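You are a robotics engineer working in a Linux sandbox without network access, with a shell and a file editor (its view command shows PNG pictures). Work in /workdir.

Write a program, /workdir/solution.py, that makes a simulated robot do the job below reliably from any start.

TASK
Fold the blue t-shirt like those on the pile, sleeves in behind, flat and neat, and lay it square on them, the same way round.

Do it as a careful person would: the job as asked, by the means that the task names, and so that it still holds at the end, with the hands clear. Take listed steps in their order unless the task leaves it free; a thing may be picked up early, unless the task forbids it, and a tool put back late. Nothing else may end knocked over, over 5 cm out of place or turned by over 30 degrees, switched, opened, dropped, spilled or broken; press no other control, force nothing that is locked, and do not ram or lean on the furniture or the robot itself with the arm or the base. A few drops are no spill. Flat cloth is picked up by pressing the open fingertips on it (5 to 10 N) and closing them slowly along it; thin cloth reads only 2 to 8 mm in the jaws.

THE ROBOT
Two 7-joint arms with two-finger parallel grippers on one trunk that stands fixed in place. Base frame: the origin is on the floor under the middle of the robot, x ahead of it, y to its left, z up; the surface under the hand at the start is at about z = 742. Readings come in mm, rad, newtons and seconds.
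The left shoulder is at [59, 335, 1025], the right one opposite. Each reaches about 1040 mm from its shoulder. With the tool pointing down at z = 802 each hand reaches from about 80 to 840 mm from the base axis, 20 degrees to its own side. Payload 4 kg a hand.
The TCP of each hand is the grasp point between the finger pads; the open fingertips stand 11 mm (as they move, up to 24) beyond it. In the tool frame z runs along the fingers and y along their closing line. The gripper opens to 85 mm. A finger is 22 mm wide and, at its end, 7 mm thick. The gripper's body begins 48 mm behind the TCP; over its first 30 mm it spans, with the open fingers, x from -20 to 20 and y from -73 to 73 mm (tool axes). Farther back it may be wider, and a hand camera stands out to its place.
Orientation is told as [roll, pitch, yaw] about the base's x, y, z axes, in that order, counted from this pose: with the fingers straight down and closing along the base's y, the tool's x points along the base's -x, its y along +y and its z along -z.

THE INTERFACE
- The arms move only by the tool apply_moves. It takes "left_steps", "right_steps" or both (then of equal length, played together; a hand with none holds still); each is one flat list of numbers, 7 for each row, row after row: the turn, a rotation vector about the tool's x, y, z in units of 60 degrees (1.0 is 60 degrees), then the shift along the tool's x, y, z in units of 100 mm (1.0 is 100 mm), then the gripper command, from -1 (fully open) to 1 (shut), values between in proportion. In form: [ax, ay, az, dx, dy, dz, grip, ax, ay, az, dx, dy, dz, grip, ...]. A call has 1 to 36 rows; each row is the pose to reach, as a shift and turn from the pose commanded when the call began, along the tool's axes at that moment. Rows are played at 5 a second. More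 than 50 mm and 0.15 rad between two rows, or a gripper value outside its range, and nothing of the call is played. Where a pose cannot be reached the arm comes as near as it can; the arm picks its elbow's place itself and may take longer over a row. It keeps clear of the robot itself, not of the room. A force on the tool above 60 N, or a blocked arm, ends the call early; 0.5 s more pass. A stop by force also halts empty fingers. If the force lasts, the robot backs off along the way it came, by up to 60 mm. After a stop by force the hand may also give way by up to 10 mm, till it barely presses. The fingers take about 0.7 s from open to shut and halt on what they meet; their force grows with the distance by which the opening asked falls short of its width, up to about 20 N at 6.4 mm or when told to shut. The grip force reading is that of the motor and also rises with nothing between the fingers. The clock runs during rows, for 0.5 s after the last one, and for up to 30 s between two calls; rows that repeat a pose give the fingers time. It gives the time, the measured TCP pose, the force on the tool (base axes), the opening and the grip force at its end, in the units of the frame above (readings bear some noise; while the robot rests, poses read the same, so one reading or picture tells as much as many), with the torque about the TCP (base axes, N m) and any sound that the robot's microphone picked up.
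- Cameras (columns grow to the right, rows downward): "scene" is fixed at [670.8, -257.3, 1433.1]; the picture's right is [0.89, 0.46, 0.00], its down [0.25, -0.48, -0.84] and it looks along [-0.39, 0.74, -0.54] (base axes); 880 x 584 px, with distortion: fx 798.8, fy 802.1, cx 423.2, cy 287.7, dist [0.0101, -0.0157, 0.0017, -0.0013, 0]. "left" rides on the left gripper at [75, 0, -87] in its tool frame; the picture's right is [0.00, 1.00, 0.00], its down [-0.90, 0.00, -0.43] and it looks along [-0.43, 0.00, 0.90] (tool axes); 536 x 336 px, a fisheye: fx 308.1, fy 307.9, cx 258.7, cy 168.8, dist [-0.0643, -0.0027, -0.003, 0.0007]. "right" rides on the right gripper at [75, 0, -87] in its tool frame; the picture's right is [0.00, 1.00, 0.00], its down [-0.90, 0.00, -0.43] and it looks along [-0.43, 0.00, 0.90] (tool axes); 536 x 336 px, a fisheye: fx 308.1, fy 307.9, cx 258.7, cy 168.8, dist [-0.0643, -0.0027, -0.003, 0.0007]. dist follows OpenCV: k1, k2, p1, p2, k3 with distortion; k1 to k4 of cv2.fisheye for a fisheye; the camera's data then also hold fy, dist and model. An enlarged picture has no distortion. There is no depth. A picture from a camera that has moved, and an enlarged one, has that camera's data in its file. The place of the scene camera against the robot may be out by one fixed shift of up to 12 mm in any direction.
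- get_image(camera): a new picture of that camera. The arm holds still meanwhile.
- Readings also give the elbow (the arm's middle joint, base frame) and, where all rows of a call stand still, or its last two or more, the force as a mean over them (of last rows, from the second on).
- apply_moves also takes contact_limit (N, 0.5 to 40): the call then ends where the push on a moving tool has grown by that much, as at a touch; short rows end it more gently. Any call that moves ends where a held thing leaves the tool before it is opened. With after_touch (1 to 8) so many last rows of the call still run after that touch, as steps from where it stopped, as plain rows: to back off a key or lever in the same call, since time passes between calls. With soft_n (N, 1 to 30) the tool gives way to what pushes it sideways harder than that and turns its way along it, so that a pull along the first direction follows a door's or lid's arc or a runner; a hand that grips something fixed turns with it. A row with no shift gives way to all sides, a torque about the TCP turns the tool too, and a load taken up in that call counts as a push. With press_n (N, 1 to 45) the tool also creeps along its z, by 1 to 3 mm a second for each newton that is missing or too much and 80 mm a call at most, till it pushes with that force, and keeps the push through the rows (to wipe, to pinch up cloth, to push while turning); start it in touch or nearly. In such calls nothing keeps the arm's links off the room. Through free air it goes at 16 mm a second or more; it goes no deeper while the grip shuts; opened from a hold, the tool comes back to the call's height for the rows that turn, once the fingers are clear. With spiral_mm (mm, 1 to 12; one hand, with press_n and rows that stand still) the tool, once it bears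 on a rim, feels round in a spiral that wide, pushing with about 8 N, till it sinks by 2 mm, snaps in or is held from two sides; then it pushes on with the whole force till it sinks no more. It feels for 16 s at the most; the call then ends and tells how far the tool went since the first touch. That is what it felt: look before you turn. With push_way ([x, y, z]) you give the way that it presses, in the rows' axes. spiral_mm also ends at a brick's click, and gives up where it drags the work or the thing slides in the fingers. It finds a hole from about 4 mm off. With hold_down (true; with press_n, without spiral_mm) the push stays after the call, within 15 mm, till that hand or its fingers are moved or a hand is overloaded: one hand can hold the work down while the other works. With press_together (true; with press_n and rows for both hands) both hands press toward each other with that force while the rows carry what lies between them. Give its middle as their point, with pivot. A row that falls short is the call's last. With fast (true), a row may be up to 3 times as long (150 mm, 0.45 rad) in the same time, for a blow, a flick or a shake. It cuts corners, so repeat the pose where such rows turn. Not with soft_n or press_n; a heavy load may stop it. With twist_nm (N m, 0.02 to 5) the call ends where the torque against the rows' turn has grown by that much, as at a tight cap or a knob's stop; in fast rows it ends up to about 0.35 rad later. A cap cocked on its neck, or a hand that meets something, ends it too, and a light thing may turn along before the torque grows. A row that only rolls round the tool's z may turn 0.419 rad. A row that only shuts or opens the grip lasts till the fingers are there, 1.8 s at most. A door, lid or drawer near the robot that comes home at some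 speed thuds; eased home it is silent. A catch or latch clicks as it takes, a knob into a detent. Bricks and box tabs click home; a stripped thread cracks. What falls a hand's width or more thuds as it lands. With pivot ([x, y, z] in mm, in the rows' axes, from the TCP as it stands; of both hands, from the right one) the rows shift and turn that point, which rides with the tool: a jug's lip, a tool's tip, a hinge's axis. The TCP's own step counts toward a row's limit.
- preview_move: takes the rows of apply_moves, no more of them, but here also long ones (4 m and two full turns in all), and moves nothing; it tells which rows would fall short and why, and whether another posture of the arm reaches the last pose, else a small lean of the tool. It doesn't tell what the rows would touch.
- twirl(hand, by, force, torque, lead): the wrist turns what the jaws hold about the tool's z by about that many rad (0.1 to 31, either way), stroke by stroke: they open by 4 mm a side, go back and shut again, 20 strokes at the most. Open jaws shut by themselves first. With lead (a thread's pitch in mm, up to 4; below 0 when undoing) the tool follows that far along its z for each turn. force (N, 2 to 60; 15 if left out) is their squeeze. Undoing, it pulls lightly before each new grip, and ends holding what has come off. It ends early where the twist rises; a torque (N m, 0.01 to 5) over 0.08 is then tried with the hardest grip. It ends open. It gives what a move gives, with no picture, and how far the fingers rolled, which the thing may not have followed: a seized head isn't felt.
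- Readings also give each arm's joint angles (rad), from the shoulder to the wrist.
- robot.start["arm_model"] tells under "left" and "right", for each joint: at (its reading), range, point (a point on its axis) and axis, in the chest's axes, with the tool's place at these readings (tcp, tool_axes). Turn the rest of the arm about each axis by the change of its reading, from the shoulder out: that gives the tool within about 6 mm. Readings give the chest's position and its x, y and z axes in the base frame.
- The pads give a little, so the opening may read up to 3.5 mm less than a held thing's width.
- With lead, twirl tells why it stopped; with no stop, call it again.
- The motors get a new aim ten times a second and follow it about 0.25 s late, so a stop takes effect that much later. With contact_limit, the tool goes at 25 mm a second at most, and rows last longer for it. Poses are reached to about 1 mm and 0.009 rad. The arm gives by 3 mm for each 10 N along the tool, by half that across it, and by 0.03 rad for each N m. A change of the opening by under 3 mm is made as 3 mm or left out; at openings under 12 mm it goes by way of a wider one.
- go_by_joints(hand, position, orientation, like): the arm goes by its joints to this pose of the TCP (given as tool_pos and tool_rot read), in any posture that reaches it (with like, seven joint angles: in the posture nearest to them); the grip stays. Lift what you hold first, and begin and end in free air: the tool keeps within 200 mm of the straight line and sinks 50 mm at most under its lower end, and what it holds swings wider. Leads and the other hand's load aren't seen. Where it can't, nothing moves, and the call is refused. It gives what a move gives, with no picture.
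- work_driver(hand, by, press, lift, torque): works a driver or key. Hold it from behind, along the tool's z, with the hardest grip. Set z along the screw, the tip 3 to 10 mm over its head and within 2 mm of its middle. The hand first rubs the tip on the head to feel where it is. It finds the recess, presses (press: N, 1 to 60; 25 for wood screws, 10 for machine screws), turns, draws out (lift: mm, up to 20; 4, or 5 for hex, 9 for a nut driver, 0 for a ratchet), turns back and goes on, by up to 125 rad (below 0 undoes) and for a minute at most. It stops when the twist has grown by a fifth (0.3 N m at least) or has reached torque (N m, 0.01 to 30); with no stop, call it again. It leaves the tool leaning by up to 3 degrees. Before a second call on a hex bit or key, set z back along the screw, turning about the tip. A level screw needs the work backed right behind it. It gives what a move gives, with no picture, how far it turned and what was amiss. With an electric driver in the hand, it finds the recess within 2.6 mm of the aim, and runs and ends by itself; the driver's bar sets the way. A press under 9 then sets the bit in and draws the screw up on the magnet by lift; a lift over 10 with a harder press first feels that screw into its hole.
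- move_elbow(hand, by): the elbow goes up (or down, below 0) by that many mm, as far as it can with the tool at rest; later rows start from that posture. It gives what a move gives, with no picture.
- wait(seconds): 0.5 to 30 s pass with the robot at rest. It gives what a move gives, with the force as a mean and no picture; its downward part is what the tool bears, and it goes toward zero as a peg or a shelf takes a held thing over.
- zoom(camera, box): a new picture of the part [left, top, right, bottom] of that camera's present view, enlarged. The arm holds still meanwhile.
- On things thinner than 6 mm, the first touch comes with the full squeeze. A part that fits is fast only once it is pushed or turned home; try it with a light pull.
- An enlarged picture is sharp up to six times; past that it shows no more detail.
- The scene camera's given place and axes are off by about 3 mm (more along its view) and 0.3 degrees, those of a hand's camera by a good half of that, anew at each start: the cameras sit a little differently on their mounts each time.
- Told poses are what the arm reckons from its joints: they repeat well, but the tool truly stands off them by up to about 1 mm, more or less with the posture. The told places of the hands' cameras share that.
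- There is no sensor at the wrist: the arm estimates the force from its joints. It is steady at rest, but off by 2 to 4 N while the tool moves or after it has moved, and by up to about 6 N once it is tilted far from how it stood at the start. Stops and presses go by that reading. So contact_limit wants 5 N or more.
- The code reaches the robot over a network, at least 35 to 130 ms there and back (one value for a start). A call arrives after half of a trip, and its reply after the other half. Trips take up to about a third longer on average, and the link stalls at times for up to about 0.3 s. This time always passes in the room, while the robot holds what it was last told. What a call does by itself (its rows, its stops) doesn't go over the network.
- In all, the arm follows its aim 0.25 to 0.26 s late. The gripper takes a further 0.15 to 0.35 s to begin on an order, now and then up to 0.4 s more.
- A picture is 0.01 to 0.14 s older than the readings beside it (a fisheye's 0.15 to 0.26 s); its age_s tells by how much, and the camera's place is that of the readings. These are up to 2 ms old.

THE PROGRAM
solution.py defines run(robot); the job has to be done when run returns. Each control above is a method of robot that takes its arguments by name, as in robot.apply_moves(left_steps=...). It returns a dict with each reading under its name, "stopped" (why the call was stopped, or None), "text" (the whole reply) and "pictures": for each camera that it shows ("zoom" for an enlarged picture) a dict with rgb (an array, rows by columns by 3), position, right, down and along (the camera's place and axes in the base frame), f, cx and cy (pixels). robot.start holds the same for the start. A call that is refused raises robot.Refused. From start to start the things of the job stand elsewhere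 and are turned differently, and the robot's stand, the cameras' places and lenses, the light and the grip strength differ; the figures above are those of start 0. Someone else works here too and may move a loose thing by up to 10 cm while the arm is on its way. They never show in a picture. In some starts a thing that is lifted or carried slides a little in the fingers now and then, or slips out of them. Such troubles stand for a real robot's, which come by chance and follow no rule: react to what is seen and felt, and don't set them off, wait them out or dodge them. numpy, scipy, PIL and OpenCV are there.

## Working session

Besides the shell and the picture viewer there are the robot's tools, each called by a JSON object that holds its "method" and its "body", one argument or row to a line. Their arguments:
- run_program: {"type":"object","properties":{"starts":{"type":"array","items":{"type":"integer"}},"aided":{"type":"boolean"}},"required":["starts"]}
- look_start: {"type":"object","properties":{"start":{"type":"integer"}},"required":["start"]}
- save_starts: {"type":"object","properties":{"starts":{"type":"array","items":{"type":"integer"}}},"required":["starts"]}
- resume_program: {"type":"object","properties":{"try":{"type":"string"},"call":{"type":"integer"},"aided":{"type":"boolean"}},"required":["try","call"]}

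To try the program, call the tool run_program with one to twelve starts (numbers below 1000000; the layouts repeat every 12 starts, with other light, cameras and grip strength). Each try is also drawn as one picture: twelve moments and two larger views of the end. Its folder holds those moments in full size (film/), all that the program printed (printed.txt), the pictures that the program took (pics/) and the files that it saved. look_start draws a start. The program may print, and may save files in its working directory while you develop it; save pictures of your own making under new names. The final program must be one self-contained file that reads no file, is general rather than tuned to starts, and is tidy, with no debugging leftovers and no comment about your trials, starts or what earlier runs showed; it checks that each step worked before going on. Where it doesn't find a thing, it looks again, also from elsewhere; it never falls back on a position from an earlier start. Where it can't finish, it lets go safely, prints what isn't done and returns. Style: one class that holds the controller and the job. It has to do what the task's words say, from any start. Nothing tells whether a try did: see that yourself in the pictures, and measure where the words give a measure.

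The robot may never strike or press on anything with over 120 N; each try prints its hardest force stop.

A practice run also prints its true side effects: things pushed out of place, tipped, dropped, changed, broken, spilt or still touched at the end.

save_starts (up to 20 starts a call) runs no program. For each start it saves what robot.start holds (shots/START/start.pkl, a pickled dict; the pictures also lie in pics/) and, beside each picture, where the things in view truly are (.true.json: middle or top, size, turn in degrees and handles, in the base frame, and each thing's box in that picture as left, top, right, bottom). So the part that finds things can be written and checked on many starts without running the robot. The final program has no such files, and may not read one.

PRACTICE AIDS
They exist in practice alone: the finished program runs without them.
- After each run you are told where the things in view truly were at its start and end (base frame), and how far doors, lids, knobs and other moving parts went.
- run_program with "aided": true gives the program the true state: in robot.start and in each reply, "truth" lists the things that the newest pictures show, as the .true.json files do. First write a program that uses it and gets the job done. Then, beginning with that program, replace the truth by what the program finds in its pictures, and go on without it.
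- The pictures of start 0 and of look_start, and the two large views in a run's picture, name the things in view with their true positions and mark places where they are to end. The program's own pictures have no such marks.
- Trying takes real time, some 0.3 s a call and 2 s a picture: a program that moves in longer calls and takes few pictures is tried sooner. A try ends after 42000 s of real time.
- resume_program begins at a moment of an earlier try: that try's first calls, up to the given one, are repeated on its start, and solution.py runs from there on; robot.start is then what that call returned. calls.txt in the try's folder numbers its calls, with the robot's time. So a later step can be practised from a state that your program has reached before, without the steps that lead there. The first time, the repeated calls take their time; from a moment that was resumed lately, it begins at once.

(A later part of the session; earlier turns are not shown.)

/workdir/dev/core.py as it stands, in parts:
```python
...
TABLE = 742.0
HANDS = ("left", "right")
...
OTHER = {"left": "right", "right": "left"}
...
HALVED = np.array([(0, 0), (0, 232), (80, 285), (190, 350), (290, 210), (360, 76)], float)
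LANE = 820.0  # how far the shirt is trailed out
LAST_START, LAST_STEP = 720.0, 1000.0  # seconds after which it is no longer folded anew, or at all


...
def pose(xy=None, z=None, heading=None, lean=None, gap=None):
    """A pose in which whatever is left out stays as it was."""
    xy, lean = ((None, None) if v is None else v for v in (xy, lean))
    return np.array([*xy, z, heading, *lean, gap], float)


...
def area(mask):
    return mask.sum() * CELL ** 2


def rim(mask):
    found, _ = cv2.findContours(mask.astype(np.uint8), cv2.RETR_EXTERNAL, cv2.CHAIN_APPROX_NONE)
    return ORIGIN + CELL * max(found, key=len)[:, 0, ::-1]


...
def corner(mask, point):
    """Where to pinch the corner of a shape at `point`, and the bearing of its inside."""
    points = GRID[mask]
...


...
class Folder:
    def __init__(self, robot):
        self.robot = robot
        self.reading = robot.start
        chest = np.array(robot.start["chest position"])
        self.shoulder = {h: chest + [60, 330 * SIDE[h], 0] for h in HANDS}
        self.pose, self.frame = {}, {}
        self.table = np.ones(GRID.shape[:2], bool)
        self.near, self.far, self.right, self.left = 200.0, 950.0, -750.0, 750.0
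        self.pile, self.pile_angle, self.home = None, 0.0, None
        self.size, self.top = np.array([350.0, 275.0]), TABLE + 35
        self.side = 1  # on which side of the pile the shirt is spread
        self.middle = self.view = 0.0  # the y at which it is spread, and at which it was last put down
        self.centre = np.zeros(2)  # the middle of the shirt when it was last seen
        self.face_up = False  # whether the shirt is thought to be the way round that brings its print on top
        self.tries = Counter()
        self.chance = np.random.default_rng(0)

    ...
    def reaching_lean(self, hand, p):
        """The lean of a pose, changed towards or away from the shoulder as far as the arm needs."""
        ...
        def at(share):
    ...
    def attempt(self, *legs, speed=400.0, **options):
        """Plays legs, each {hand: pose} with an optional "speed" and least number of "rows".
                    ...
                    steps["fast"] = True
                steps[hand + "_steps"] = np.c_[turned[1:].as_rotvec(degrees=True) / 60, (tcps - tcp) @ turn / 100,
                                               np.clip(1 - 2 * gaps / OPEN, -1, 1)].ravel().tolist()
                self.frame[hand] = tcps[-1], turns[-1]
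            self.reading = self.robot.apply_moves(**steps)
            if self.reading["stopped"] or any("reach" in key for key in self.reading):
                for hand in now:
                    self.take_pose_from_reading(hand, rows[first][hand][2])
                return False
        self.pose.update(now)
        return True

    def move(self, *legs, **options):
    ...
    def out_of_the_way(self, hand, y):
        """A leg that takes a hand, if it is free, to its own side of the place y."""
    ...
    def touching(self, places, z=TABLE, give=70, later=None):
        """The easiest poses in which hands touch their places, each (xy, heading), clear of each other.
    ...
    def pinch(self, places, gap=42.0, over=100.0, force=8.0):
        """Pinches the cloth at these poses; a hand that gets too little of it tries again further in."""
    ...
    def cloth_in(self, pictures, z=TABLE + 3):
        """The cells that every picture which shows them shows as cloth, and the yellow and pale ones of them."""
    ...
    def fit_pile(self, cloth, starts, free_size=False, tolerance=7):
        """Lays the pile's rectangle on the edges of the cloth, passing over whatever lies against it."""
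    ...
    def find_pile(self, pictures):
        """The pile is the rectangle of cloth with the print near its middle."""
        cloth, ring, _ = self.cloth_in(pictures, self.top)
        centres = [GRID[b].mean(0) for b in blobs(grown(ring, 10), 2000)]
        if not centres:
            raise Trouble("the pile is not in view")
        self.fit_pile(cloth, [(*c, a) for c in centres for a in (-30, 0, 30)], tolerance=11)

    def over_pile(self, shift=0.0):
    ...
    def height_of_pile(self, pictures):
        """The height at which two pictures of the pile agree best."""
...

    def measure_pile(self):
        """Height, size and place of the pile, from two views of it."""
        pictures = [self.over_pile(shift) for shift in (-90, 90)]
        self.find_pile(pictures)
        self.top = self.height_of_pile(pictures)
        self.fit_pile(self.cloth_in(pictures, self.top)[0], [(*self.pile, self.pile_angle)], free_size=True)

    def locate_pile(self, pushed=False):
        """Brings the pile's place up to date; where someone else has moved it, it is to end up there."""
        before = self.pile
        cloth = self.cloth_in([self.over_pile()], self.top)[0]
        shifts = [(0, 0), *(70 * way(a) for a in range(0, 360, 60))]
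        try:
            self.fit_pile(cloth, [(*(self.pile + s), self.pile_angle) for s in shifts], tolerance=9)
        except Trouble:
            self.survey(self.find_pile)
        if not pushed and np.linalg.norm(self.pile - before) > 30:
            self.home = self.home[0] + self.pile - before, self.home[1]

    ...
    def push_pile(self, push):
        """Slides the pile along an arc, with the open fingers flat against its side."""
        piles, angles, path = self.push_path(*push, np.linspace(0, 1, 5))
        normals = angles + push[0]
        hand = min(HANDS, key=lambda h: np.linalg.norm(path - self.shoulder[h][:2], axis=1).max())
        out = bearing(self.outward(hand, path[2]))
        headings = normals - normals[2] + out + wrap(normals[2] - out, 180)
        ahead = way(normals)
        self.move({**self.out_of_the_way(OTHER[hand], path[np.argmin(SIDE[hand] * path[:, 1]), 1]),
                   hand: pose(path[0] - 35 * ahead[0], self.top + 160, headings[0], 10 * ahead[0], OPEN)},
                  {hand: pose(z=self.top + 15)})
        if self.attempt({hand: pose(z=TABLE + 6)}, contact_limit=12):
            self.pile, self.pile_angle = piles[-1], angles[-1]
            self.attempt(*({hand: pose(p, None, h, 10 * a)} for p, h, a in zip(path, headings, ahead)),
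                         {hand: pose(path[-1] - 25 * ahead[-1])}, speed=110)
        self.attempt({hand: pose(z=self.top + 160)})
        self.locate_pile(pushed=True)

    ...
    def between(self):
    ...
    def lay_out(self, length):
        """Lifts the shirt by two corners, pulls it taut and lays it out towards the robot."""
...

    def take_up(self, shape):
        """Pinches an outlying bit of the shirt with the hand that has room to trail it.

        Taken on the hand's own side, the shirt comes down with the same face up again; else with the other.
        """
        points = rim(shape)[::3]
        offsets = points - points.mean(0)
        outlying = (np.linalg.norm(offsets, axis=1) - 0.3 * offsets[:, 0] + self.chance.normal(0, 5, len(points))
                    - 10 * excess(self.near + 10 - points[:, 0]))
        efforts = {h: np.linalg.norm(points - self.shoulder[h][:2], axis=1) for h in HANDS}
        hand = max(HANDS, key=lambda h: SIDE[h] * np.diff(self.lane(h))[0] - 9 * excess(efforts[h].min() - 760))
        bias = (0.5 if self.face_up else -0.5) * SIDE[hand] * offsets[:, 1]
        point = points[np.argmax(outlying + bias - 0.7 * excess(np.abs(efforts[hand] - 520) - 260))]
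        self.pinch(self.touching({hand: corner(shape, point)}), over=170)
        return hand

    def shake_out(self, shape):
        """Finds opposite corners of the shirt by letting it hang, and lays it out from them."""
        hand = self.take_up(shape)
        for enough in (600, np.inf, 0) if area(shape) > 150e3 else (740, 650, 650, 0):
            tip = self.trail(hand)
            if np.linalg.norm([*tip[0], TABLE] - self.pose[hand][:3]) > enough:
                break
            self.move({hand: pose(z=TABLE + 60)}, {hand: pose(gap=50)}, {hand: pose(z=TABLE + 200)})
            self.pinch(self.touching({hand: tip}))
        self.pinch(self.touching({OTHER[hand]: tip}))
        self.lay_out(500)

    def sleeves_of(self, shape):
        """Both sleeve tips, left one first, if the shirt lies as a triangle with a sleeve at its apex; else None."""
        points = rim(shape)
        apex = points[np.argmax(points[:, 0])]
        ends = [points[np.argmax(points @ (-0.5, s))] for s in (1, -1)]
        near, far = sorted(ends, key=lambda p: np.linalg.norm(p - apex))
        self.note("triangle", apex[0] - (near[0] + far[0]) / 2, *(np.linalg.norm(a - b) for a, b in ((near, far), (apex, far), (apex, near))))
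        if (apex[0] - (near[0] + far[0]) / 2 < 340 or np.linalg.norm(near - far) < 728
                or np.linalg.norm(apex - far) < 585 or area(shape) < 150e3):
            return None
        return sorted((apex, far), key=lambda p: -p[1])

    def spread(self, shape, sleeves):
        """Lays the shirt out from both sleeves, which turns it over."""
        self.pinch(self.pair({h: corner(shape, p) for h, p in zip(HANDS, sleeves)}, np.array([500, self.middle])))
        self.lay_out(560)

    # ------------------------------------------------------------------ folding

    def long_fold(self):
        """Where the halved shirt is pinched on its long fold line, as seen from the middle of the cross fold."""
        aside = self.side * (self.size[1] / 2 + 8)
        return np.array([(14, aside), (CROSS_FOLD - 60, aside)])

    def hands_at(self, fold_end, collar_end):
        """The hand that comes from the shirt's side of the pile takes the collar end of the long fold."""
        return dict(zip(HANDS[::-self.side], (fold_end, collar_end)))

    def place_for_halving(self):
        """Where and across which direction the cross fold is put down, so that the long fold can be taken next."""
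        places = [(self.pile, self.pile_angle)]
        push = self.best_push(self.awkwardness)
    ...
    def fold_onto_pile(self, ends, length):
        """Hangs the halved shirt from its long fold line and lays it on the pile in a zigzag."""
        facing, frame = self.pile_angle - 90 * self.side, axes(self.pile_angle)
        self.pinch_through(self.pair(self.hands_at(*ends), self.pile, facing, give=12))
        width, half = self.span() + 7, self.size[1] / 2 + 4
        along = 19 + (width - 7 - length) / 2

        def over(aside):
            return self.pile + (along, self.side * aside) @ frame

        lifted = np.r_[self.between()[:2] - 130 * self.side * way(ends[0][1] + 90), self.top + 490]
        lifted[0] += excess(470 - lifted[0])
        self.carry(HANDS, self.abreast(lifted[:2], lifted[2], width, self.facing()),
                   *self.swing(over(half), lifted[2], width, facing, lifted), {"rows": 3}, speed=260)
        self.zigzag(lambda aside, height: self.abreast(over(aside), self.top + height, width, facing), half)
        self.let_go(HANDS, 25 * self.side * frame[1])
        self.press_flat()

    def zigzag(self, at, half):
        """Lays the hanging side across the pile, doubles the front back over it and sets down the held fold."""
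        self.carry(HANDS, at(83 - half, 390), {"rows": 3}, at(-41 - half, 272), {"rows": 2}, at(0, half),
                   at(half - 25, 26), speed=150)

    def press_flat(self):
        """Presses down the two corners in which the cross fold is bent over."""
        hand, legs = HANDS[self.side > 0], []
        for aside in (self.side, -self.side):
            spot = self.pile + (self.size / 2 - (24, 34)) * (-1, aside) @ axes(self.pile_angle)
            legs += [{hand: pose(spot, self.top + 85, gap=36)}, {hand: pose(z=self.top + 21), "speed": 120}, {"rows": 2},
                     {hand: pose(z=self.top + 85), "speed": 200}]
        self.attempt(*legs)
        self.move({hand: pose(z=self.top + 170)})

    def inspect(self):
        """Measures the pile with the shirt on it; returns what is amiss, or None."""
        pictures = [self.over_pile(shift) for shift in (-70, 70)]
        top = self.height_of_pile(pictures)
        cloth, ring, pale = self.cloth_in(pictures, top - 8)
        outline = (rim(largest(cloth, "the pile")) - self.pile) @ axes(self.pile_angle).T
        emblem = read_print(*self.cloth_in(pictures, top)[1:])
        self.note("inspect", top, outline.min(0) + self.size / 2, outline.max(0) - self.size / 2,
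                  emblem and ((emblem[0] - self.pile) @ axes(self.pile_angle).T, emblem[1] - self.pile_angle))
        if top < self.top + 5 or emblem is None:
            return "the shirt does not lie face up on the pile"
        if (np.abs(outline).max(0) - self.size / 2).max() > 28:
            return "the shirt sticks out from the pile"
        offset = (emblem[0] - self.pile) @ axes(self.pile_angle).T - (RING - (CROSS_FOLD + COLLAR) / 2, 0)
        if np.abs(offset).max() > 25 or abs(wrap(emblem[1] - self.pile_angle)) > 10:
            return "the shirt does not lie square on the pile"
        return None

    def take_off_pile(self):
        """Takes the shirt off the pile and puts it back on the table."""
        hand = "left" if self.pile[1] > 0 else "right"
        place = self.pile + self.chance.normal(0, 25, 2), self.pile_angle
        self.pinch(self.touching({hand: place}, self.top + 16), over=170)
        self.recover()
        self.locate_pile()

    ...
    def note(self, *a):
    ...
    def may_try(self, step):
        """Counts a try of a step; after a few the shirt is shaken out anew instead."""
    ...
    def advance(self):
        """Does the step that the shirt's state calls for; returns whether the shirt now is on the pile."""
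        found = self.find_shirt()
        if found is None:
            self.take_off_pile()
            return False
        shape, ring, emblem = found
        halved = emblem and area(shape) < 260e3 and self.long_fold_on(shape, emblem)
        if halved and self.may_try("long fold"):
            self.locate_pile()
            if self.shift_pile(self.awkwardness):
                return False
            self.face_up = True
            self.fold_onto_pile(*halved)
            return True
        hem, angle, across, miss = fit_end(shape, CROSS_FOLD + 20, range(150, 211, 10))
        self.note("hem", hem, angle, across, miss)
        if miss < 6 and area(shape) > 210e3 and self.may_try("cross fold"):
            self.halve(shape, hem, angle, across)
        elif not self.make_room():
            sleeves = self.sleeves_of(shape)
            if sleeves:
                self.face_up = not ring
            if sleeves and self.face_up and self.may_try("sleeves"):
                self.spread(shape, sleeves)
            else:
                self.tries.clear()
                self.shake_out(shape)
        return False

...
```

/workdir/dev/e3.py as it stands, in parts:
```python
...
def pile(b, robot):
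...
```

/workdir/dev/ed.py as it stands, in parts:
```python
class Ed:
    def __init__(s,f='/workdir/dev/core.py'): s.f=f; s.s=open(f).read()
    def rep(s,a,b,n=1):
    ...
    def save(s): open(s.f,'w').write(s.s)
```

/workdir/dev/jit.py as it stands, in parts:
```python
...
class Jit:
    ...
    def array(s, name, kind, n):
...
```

View /workdir/v/s.png

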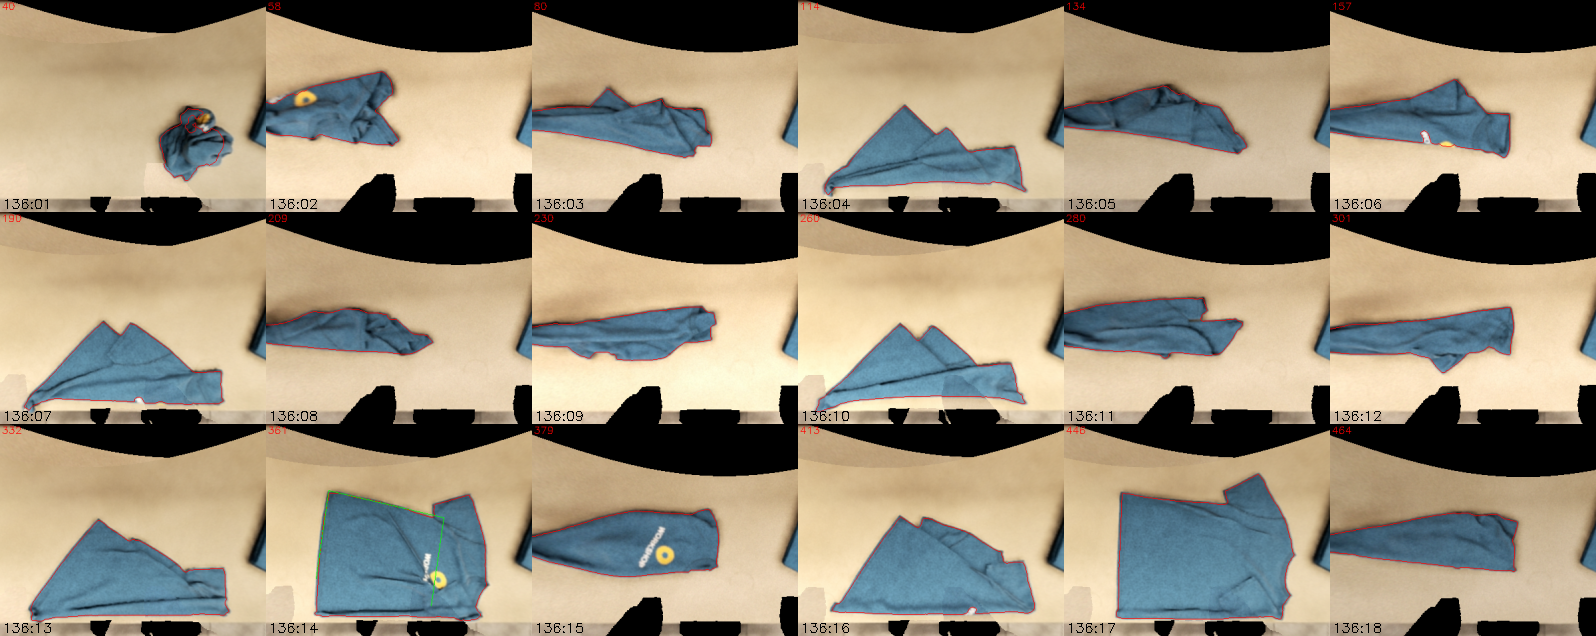

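```bash
cd /workdir; N=8 LO=1 python3 dev/tt.py 015_start132 015_start135 015_start138 015_start139 015_start141; for s in 132 135 138 139 141; do echo == $s; grep -vE "  mv" runs/015_start$s/log.txt | sed 's/^\[[0-9]* //' | grep -E "truth|see|> (pinch|lay_down|spread|halve|shake)" | sed "s/'corners.*'top_z'/top/; s/'own_corners'://; s/, 'neck.*//; s/, /,/g" | awk '/> halve/{exit} {print}' | cut -c1-120 | tail -n +3 | sed 's/ring False None//' | grep -v "> shake" | paste -sd' ' | sed 's/t=[0-9.]*\] //g; s/ see /\n see /g; s/  truth {top://g' | cut -c1-260; done
```

```text
== 132
see 2 area 36  > pinch {'l': [514,391,742,56,0,0]} over=170  919, [[566,751,754],[567,906,788],[521,934,821],[450,452,745]]
 see 3 area 95 ring True None > pinch {'l': [439,466,742,58,0,0]}  884, [[505,441,758],[558,301,745],[572,303,746],[539,914,870]]
 see 4 area 125 ring True [[604,636],13.7] > pinch {'l': [484,303,742,84,0,0]}  894, [[549,670,743],[577,910,834],[578,497,768],[420,344,753]]
 see 5 area 118  > pinch {'l': [410,360,742,52,0,0]}  891, [[433,433,785],[404,291,744],[573,302,753],[539,914,872]]
 see 6 area 113  > pinch {'r': [408,303,743,88,0,4]} > lay_down [828,485] [278,485] 500 739.8  768, [[519,376,752],[288,105,744],[758,352,748],[269,849,758]]
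 see 7 area 248 ring True [[482,584],41.2] > pinch {'l': [278,126,742,-102,0,0]} over=170  894, [[461,563,799],[541,891,871],[526,510,747],[589,237,752]]
 see 8 area 126  > pinch {'r': [603,253,746,80,4,20]} > lay_down [828,485] [278,485] 500 747.0  796, [[341,472,744],[232,822,750],[724,646,746],[266,102,745]]
 see 9 area 226  > spread mask [[718,655],[258,108]] > pinch {'l': [702,651,743,16,4,1],'r': [267,121,742,56,0,0]} > lay_down [848,485] [278,485] 560 711.7  771, [[751,271,750],[747,706,754],[267,835,749],[276,122,754]]
 see 10 area 253 
== 135
see 2 area 34  > pinch {'l': [447,515,742,52,0,0]} over=170  911, [[623,739,746],[557,839,791],[670,540,745],[475,421,747]]
 see 3 area 111  > pinch {'l': [494,431,742,95,0,0]}  888, [[609,427,781],[722,326,747],[452,307,743],[543,899,865]]
 see 4 area 125  > pinch {'l': [678,308,742,79,0,0]}  887, [[572,637,777],[573,921,877],[562,548,743],[537,382,743]]
 see 5 area 99  > pinch {'l': [594,310,742,-67,0,0]}  888, [[555,389,761],[424,318,744],[640,588,754],[597,867,749]]
 see 6 area 90 ring True None > pinch {'r': [445,308,744,74,2,8]} > lay_down [832,473] [282,473] 500 613.8  784, [[647,358,744],[286,159,749],[684,462,750],[409,868,750]]
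 see 7 area 179 ring True None > pinch {'l': [279,159,743,-115,2,4]} over=170  904, [[637,582,779],[550,912,880],[507,532,757],[391,312,743]]
 see 8 area 129  > pinch {'r': [404,325,744,65,3,7]} > lay_down [832,473] [282,473] 500 608.6  785, [[501,454,753],[289,846,754],[742,672,745],[262,164,743]]
 see 9 area 203  > pinch {'l': [275,174,744,36,-6,-5]} over=170  908, [[582,498,759],[407,267,744],[636,417,743],[533,896,871]]
 see 10 area 146  > pinch {'r': [429,270,742,68,0,0]} > lay_down [832,473] [282,473] 500 654.1  775, [[591,429,744],[281,137,744],[752,348,748],[271,794,762]]
 see 11 area 208 ring True [[495,580],37.4] > pinch {'l': [275,150,743,-107,1,4]} over=170  900, [[601,593,758],[547,899,868],[518,501,772],[414,265,745]]
 see 12 area 167  > pinch {'r': [414,283,742,75,0,0]} > lay_down [832,473] [282,473] 500 641.7  780, [[488,470,761],[297,859,772],[752,659,745],[279,135,763]]
 see 13 area 235  > spread mask [[745,638],[275,138]] > pinch {'l': [729,638,744,-2,8,0],'r': [284,151,742,56,0,0]} > lay_down [869,473] [282,473] 560 651.5  770, [[779,253,744],[791,717,746],[272,827,762],[267,133,759]]
 see 14 area 259 
== 138
> pinch {'l': [456,168,742,2,0,0]} over=170  884, [[579,679,871],[577,286,793],[538,87,750],[550,621,836]]
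 see 2 area 112  > pinch {'l': [559,93,742,-94,0,0]}  888, [[579,-50,754],[502,169,759],[587,667,870],[456,41,749]]
 see 3 area 116 ring True None > pinch {'r': [578,-29,742,59,0,0]} > lay_down [895,244] [380,244] 500 777.1  774, [[374,-141,766],[637,169,744],[363,622,743],[829,110,744]]
 see 4 area 230  > spread mask [[352,638],[825,90]] > pinch {'l': [362,625,742,128,0,0],'r': [812,100,748,10,32,6]} > lay_down [895,244] [380,244] 560 737.3  775, [[827,-18,751],[851,455,744],[384,611,759],[378,-78,752]]
 see 5 area 253 
== 139
> pinch {'l': [385,-100,742,-109,0,0]} over=170  895, [[513,383,752],[535,573,795],[533,582,814],[554,76,748]]
 see 2 area 103 ring True None > pinch {'l': [536,87,742,-112,0,0]}  885, [[577,122,752],[530,-91,744],[653,-44,743],[551,583,869]]
 see 3 area 148 ring True [[571,280],12.2] > pinch {'r': [518,-75,742,106,0,0]} > lay_down [770,39] [288,39] 500 797.3  771, [[581,-25,746],[280,-345,751],[713,-124,743],[289,427,758]]
 see 4 area 209 ring True [[467,126],34.0] > pinch {'l': [275,-326,742,-117,0,0]} over=170  895, [[516,382,744],[539,574,881],[537,111,785],[652,-44,743]]
 see 5 area 119 ring True None > pinch {'r': [547,-94,742,93,0,0]} > lay_down [770,39] [288,39] 500 723.2  774, [[627,158,744],[289,415,760],[668,77,745],[400,-334,743]]
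 see 6 area 184  > pinch {'l': [282,-317,742,-128,0,0]} over=170  893, [[580,308,743],[541,-62,753],[644,168,746],[606,567,790]]
 see 7 area 105  > pinch {'r': [551,-49,742,94,0,0]} > lay_down [770,39] [288,39] 500 717.4  785, [[602,-1,744],[278,-307,751],[680,38,748],[334,441,749]]
 see 8 area 185 ring True None > pinch {'l': [280,-292,742,-107,0,0]} over=170  898, [[595,378,744],[539,576,882],[608,214,755],[451,-54,747]]
 see 9 area 102  > pinch {'r': [466,-47,742,95,0,0]} > lay_down [770,39] [288,39] 500 750.1  768, [[561,133,748],[215,444,749],[703,211,745],[260,-325,743]]
 see 10 area 215  > spread mask [[698,198],[258,-328]] > pinch {'l': [682,199,742,-4,0,0],'r': [266,-314,745,34,-13,-9]} > lay_down [770,39] [288,39] 560 658.6  774, [[785,-170,744],[759,296,744],[284,387,763],[293,-298,754]]
 see 11 area 247 
== 141
see 2 area 37 ring True None > pinch {'r': [507,-320,742,-29,0,0]} over=170  890, [[554,-525,877],[555,-194,743],[596,81,746],[538,-535,807]]
 see 3 area 86 ring True None > pinch {'r': [615,68,742,63,0,0]}  888, [[625,144,747],[624,-85,744],[563,-528,867],[544,19,743]]
 see 4 area 96  > pinch {'l': [620,132,742,-82,0,0]} > lay_down [882,-90] [332,-90] 500 785.5  777, [[338,303,745],[476,35,750],[309,-471,752],[778,34,744]]
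 see 5 area 223 ring True [[520,-202],-39.8] > pinch {'r': [339,279,742,103,0,0]} over=170  898, [[564,-508,883],[607,-296,743],[510,136,746],[578,-78,768]]
 see 6 area 99  > pinch {'l': [512,121,742,-64,0,0]} > lay_down [882,-90] [332,-90] 500 746.2  779, [[298,-477,778],[594,-197,743],[315,259,766],[764,-270,749]]
 see 7 area 226  > spread mask [[315,260],[762,-288]] > pinch {'l': [323,246,743,-58,-2,3],'r': [750,-278,742,-37,0,0]} > lay_down [942,-90] [332,-90] 560 723.4  771, [[793,-320,744],[816,138,755],[310,272,764],[335,-443,753]]
 see 8 area 263 
```

View /workdir/v/s.png

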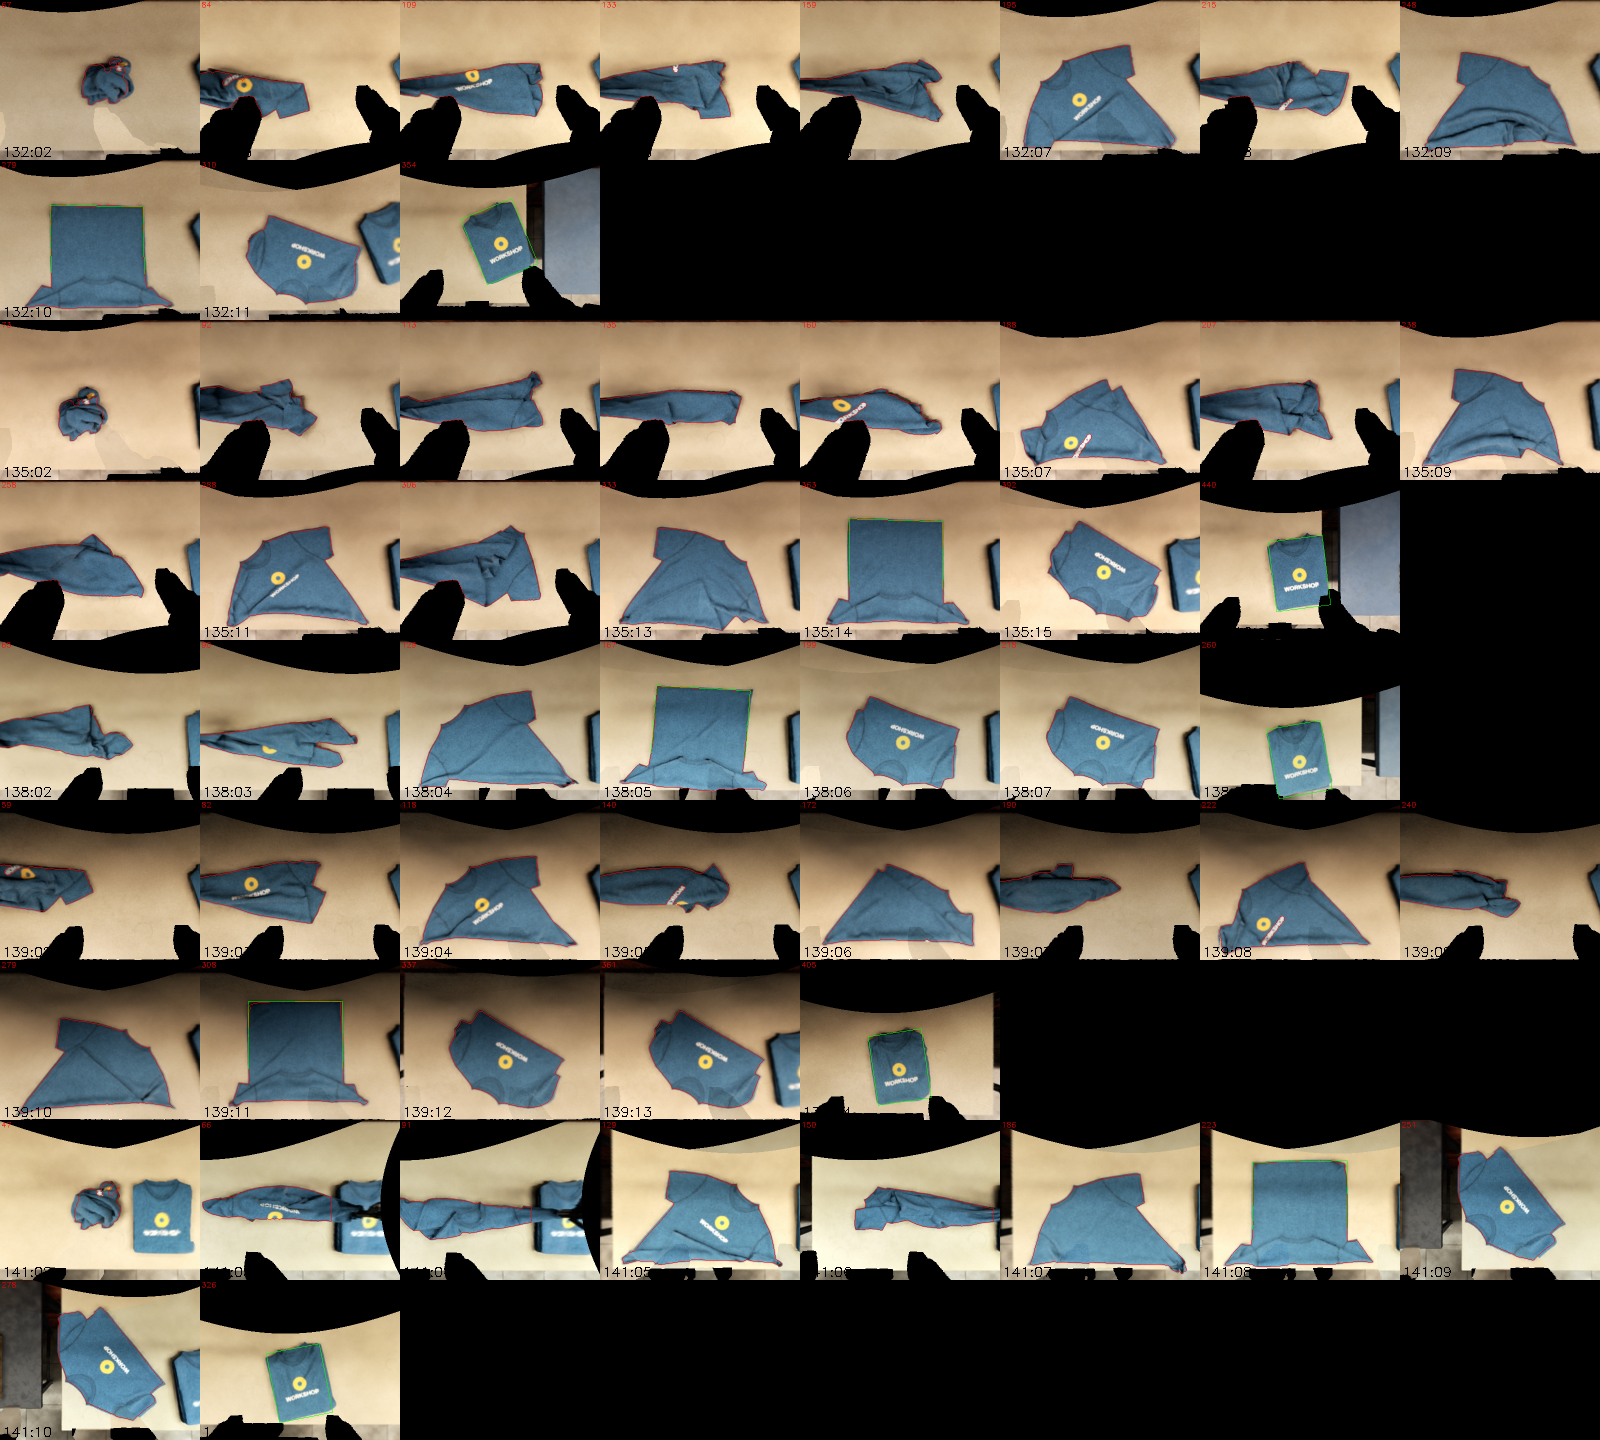

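```bash
cd /workdir; for f in runs/0{08,09,10,11,12}*/log.txt; do grep -E "triangle|> spread|> halve|> shake_out| hem " $f | sed 's/^\[[0-9]* t=\([0-9]*\)\.[0-9]\] /\1 /' | awk -v f=$(echo $f | cut -d/ -f2) '/triangle/{t=$0} / hem /{if(sp){print f, sp, "-> miss", $NF; sp=""}} /> spread/{sp=t " SPREAD"} /> shake_out/{if(t)print f, t, "shake"; t=""}' ; done | awk '$4>280' | cut -c1-120; grep -h "pile \[" runs/015*/log.txt | awk '{print $NF}' | sort | uniq -c; grep -n "pile" dev/sim.py | cut -c1-220 | head -20
```

```text
011_start121 120 triangle 466.2 750.0 673.6 535.2 shake
011_start121 170 triangle 453.8 770.0 711.9 504.2 SPREAD -> miss 2.1
011_start122 172 triangle 443.8 782.8 711.9 492.2 shake
011_start123 164 triangle 431.2 770.0 631.6 531.3 SPREAD -> miss 2.1
011_start126 201 triangle 476.2 753.7 679.3 539.6 shake
011_start126 258 triangle 442.5 762.8 657.8 518.0 SPREAD -> miss 24.6
011_start128 76 triangle 292.5 269.8 424.5 275.9 shake
011_start128 152 triangle 438.8 777.5 660.4 522.1 SPREAD -> miss 1.7
      1 -12]
      1 -21]
      1 -3]
      2 -9]
      1 12]
      1 15]
      1 27]
      1 352.0
      1 353.4
      1 354.0
      1 355.3
      1 360.8
      2 6]
      4 765.0
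      4 769.0
     16 775.0
     12 777.0
23:        s.lo, s.hi = np.array([x0, y0]), np.array([x0 + 750, y0 + 1500]); s.pile = np.array([px, py, np.radians(yaw + 90)]); s.pile0 = s.pile.copy()
34:            if py > 0: s.pile += [40, -120 - py, np.radians(24)]
35:        s.sync_pile(); s.start = s.read(); s.start["arm_model"] = d["arm_model"]; s.start["pictures"] = {}
51:        X = np.load(f); X[:, :2] -= (X.min(0) + X.max(0))[:2] / 2; c.X[:, :3] = Rot.from_rotvec([0, 0, rng.uniform(0, 6.3)]).apply(X) + [hx, max(hy, s.pile[1] + 350), 0]; c.V[:] = 0
52:    def sync_pile(s, old=None):
53:        a = s.pile[2]; s.c.set(BC=[*(s.pile if old is None else old)[:2], 0.], BU=[np.cos(a), np.sin(a), 0], BV=[-np.sin(a), np.cos(a), 0], BL=178., BWD=140., BD=[0., 0, 0] if old is None else [*(s.pile - old)[:2] / 3
55:        a = s.pile[2]; return (np.asarray(P)[..., :2] - s.pile[:2]) @ np.array([[np.cos(a), -np.sin(a)], [np.sin(a), np.cos(a)]])
60:        c = s.c; X = c.X[:, :3] + [0, 0, TZ]; idx, tgt, own = [], [], []; old = s.pile.copy(); near = False
67:                        k = np.argmin(pen); n = np.zeros(2); n[k] = -np.sign(l[k]); m = (l[0] * n[1] - l[1] * n[0]); f = pen[k] / (1 + m * m / 130 ** 2); a = s.pile[2]
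68:                        s.pile = s.pile + [*(np.array([[np.cos(a), -np.sin(a)], [np.sin(a), np.cos(a)]]) @ n * f), m * f / 130 ** 2]
86:        if (old != s.pile).any(): near = (abs(s.local(X)) < [195, 155]).all(1).any()
87:        s.sync_pile(old); tgt = np.array(tgt).reshape(-1, 3)
95:        if s.rec and s.n_t % 10 == 0: s.track.append((s.t, c.X[:, :3].astype(np.float16), [s.p[h] + ext(s.w[h]) * s.R[h][:, 2] - [0, 0, TZ] for h in HS], [s.w[h] for h in HS], s.pile.copy()))
167:        a = s.pile[2]; P = s.pile[:2] + PILE[:, ::-1] @ np.array([[np.cos(a), np.sin(a)], [-np.sin(a), np.cos(a)]]); tr, at = [], []
170:                u, v = (P[i] + f * (P[i - 1] - P[i]) for f in (f0, f1)); m = s.pile[:2]; um, vm = (u + m) / 2, (v + m) / 2
197:            else: s.pile[:2] += [dxy[0], -abs(dxy[1])]; s.pile0 = s.pile.copy()
209:        up = np.cross(X[T[:, 1]] - X[T[:, 0]], X[T[:, 2]] - X[T[:, 0]])[chest, 2]; dp = s.pile - s.pile0; e = np.r_[-180 - lo[0], hi[0] - 180, -139 - lo[1], hi[1] - 139]
211:        return f"RESULT {s.n} {'OK' if ok else 'bad'} t={s.t:.0f} awake={s.awake:.0f} over(near,far,right,left)={np.round(e).astype(int).tolist()} neck={np.round(neck).astype(int).tolist()} up={(up > 0).mean():.2f} tgrep: runs/008*/log.txt: No such file or directory
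```

```bash
cd /workdir; python3 - <<'E'
import sys; sys.path.insert(0,'dev')
from ed import Ed
e=Ed('dev/core.py')
# pile height by touch
e.rep('''LANE = 820.0  # how far the shirt is trailed out
''','''LANE = 820.0  # how far the shirt is trailed out
ROUNDING = 6.0  # how far below its top the rim of a folded shirt lies
''')
e.rep('''        cloth, ring, _ = self.cloth_in(pictures, self.top)
''','''        cloth, ring, _ = self.cloth_in(pictures, self.top - ROUNDING)
''')
e.rep('''        self.top = self.height_of_pile(pictures)
        self.fit_pile(self.cloth_in(pictures, self.top)[0], [(*self.pile, self.pile_angle)], free_size=True)
''','''        self.top = self.height_of_pile(pictures) + ROUNDING
        self.feel_top()
        cloth = self.cloth_in(pictures, self.top - ROUNDING)[0]
        self.fit_pile(cloth, [(*self.pile, self.pile_angle)], free_size=True)
''')
e.rep('''    def measure_pile(self):
        """Height, size and place of the pile, from two views of it."""''','''    def feel_top(self):
        """Makes the height of the pile more exact by touching it."""
        hand = HANDS[int(self.pile[1] < 0)]
        lean = self.reaching_lean(hand, pose(self.pile, self.top))
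        self.move({**self.out_of_the_way(OTHER[hand], self.pile[1]), hand: pose(self.pile, self.top + 100, 0, lean, 20)},
                  {hand: pose(z=self.top + 28), "speed": 200})
        touched = not self.attempt({hand: pose(z=self.top - 22)}, contact_limit=10)
        if touched and self.pose[hand][2] < self.top + 20:
            self.top = self.pose[hand][2]
        self.move({hand: pose(z=self.top + 150)})

    def measure_pile(self):
        """Height, size and place of the pile, from two views of it and a touch."""''')
e.rep('''        cloth = self.cloth_in([self.over_pile()], self.top)[0]
''','''        cloth = self.cloth_in([self.over_pile()], self.top - ROUNDING)[0]
''')
e.rep("np.array([350.0, 275.0]), TABLE + 35","np.array([350.0, 275.0]), TABLE + 40")
e.rep("{hand: pose(z=self.top + 15)})","{hand: pose(z=self.top + 10)})")
e.rep("self.top + 490]","self.top + 484]")
e.rep("along = 19 + (width","along = 15 + (width")
e.rep('''at(83 - half, 390), {"rows": 3}, at(-41 - half, 272), {"rows": 2}, at(0, half),
                   at(half - 25, 26), speed=150)''','''at(83 - half, 380), {"rows": 3}, at(-41 - half, 262), {"rows": 2}, at(0, half - 10),
                   at(half - 25, 19), speed=150)''')
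e.rep("{hand: pose(z=self.top + 21), \"speed\": 120}","{hand: pose(z=self.top + 15), \"speed\": 120}")
e.rep("self.cloth_in(pictures, top - 8)","self.cloth_in(pictures, top - ROUNDING)")
e.rep("if top < self.top + 5 or emblem is None","if top < self.top + 3 or emblem is None")
e.rep("self.touching({hand: place}, self.top + 16)","self.touching({hand: place}, self.top + 10)")
# spreading
e.rep('''    def take_up(self, shape):
        """Pinches an outlying bit of the shirt with the hand that has room to trail it.
''','''    def take_up(self, shape, tips):
        """Pinches the shirt with the hand that has room to trail it: at that hand's tip, or else at an outlying bit.
''')
e.rep('''        self.pinch(self.touching({hand: corner(shape, point)}), over=170)
''','''        if hand in tips and np.linalg.norm(tips[hand] - self.shoulder[hand][:2]) < 860:
            point = tips[hand]
        self.pinch(self.touching({hand: corner(shape, point)}), over=170)
''')
e.rep('''    def shake_out(self, shape):
        """Finds opposite corners of the shirt by letting it hang, and lays it out from them."""
        hand = self.take_up(shape)
        for enough in (600, np.inf, 0) if area(shape) > 150e3 else (740, 650, 650, 0):
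''','''    def shake_out(self, shape, tips):
        """Finds opposite corners of the shirt by letting it hang, and lays it out from them."""
        hand = self.take_up(shape, tips)
        for enough in (570, 590, 0) if area(shape) > 90e3 else (np.inf, 590, 590, 0):
''')
e.between('    def sleeves_of(self, shape):','    def spread(self','''    def triangle_of(self, shape):
        """The apex of a shirt laid out from opposite corners and, if that is a sleeve, both sleeve tips, left first."""
        points = rim(shape)
        apex = points[np.argmax(points[:, 0])]
        ends = [points[np.argmax(points @ (-0.5, s))] for s in (1, -1)]
        hem, sleeve = sorted(ends, key=lambda p: np.linalg.norm(p - apex))
        self.note("triangle", apex[0] - (hem[0] + sleeve[0]) / 2, *(np.linalg.norm(a - b) for a, b in ((hem, sleeve), (apex, sleeve), (apex, hem))))
        if (apex[0] - (hem[0] + sleeve[0]) / 2 < 400 or np.linalg.norm(hem - sleeve) < 670
                or np.linalg.norm(apex - sleeve) < 620 or area(shape) < 150e3):
            return apex, None
        return apex, sorted((apex, sleeve), key=lambda p: -p[1])

''')
e.rep('''        self.lay_out(560)
''','''        self.lay_out(560)

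    def open_out(self, shape, ring):
        """Takes the next step towards a flat shirt with its print on top and its hem away from the robot."""
        apex, sleeves = self.triangle_of(shape)
        if sleeves:
            self.face_up = not ring
        if sleeves and self.face_up and self.may_try("sleeves"):
            self.spread(shape, sleeves)
            return
        self.tries.clear()
        if sleeves:
            self.shake_out(shape, dict(zip(HANDS, sleeves if self.face_up else sleeves[::-1])))
        else:
            self.shake_out(shape, dict.fromkeys(HANDS, apex) if 90e3 < area(shape) < 210e3 else {})
''')
e.between('''            sleeves = self.sleeves_of(shape)
''','''        return False

    def safely''','''            self.open_out(shape, ring)
''')
e.save()
E
sed -n '/def advance/,$p' dev/core.py; cat dev/ed.py; sed -n 58,95p dev/sim.py | cut -c1-250
```

```text
    def advance(self):
        """Does the step that the shirt's state calls for; returns whether the shirt now is on the pile."""
        found = self.find_shirt()
        if found is None:
            self.take_off_pile()
            return False
        shape, ring, emblem = found
        halved = emblem and area(shape) < 260e3 and self.long_fold_on(shape, emblem)
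        if halved and self.may_try("long fold"):
            self.locate_pile()
            if self.shift_pile(self.awkwardness):
                return False
            self.face_up = True
            self.fold_onto_pile(*halved)
            return True
        hem, angle, across, miss = fit_end(shape, CROSS_FOLD + 20, range(150, 211, 10))
        self.note("hem", hem, angle, across, miss)
        if miss < 6 and area(shape) > 210e3 and self.may_try("cross fold"):
            self.halve(shape, hem, angle, across)
        elif not self.make_room():
            self.open_out(shape, ring)
        return False

    def safely(self, step):
        """Runs a step; if it fails, says why and lets go. Returns whether it went through, and its result."""
        try:
            return True, step()
        except (Trouble, self.robot.Refused) as trouble:
            print("Setback:", trouble)
            if step != self.recover:
                self.safely(self.recover)
            return False, None

    def elapsed(self):
        return self.reading["time"] - self.robot.start["time"]

    def run(self):
        if not any(self.safely(self.set_up)[0] for _ in range(3)):
            print("Not done: the table and the pile were not found.")
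            return
        fault = "the shirt is not folded"
        for _ in range(60):
            if fault is None or self.elapsed() > LAST_STEP:
                break
            went, on_pile = self.safely(self.advance)
            if not went:
                self.safely(self.locate_pile)
            if on_pile:
                went, fault = self.safely(self.inspect)
                fault = fault if went else "the shirt could not be checked"
                if fault and self.elapsed() > LAST_START:
                    break
                if fault:
                    print("Setback:", fault)
                    self.safely(self.take_off_pile)
        self.safely(lambda: self.shift_pile(self.displacement))
        if fault:
            print(f"Not done: {fault}.")
        if np.linalg.norm(self.pile - self.home[0]) > 45:
            print("Not done: the pile is not back in its place.")


def run(robot):
    Folder(robot).run()
class Ed:
    def __init__(s,f='/workdir/dev/core.py'): s.f=f; s.s=open(f).read()
    def rep(s,a,b,n=1):
        assert s.s.count(a)==n,(a,s.s.count(a)); s.s=s.s.replace(a,b)
    def between(s,a,b,new):
        assert s.s.count(a)==1,(a,s.s.count(a)); i=s.s.index(a); j=s.s.index(b,i+1); s.s=s.s[:i]+new+s.s[j:]
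    def save(s): open(s.f,'w').write(s.s)
        s.warned[k] = s.t
    def tick(s, goal):
        c = s.c; X = c.X[:, :3] + [0, 0, TZ]; idx, tgt, own = [], [], []; old = s.pile.copy(); near = False
        for h in HS:
            p, R = goal[h]; p = p + s.err[h]; w0 = s.w[h]; w = s.w[h] = w0 + np.clip(s.wc[h] - w0, -2.4, 2.4); s.Fc[h] = 0
            for sg in (-1, 1):
                tip = p + ext(w) * R[:, 2] + sg * (w / 2 + 3) * R[:, 1]; low = tip[2] - 11 * abs(R[2, 0]); l = s.local(tip); pen = np.array([182, 143]) + 5 - abs(l); floor = TZ
                if low < TZ + 40 and pen.min() > 0:
                    if pen.min() < 12 and low < TZ + 33:
                        k = np.argmin(pen); n = np.zeros(2); n[k] = -np.sign(l[k]); m = (l[0] * n[1] - l[1] * n[0]); f = pen[k] / (1 + m * m / 130 ** 2); a = s.pile[2]
                        s.pile = s.pile + [*(np.array([[np.cos(a), -np.sin(a)], [np.sin(a), np.cos(a)]]) @ n * f), m * f / 130 ** 2]
                    else: floor = TZ + 40
                elif pen.min() > 0: floor = TZ + 40
                if low < floor + 30 and (tip[:2] > s.lo).all() and (tip[:2] < s.hi).all():
                    floor += min(6, .5 * (np.abs(X[:, :2] - tip[:2]).max(1) < 11).sum()) * (s.att[h] is None); s.Fc[h] = max(s.Fc[h], (floor - low) / .3)
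            s.maxF = max(s.maxF, s.Fc[h]); p = p + [0, 0, s.Fc[h] * .3]; s.p[h], s.R[h] = p, R; tip = p + ext(w) * R[:, 2]
            if w < w0 and s.att[h] is None and w0 > 8 and s.wc[h] < 8:
                L = (X - tip) @ R; m = (abs(L[:, 0]) < 14) & (abs(L[:, 1]) < w0 / 2 + 4) & (L[:, 2] < 12) & (L[:, 2] > -40)
                if s.Fc[h] < .5: m &= L[:, 2] < -5
                i = np.flatnonzero(m)[:60]
                if len(i): s.att[h] = (i, L[i], w0, c.uv[i].mean(0)); s.note(h, i)
                else: s.att[h] = (i, L[i], w0, None)
            if s.att[h] is not None and len(s.att[h][0]) and tip[2] > 900 and s.rng.random() < s.slip / 50:
                print(f"!! {s.t:.1f} slip", h); s.att[h] = (np.zeros(0, int), np.zeros((0, 3)), 0, None); s.lost = h
            if s.att[h] is not None and w > w0 and w > 9: s.att[h] = None; s.calm = 20; s.still = 0
            if s.att[h] is not None and len(s.att[h][0]):
                i, L, wa, _ = s.att[h]; f = min(1, max(w, 5) / wa); M = L.copy(); M[:, 1] *= f; M[:, 2] = np.minimum(L[:, 2], -2) - (1 - f) * np.maximum(0, abs(L[:, 1]).max() - abs(L[:, 1]))
                idx += list(i); T = tip + M @ R.T - [0, 0, TZ]; T[:, 2] = np.maximum(T[:, 2], 2); tgt += list(T); own += [h] * len(i)
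        if (old != s.pile).any(): near = (abs(s.local(X)) < [195, 155]).all(1).any()
        s.sync_pile(old); tgt = np.array(tgt).reshape(-1, 3)
        if near or len(idx) and abs(tgt - c.X[idx, :3]).max() > .02: s.still = 0
        if s.still < 25:
            s.calm = getattr(s, 'calm', 0) - 1; c.set(DRAG=120. if s.calm > 0 else .8)
            f = c.advance(idx, tgt); s.awake += .02; s.still = s.still + 1 if np.percentile(abs(c.V[:, :3]), 99) < 25 else 0
            for h in HS: s.F[h] = .7 * s.F[h] + .3 * 1.5 * f[np.array(own) == h].sum(0) if h in own else np.zeros(3)
            if c.X[:, 2].min() < -730: s.warn("floor")
        s.t += .02; s.n_t = getattr(s, 'n_t', 0) + 1
        if s.rec and s.n_t % 10 == 0: s.track.append((s.t, c.X[:, :3].astype(np.float16), [s.p[h] + ext(s.w[h]) * s.R[h][:, 2] - [0, 0, TZ] for h in HS], [s.w[h] for h in HS], s.pile.copy()))
```

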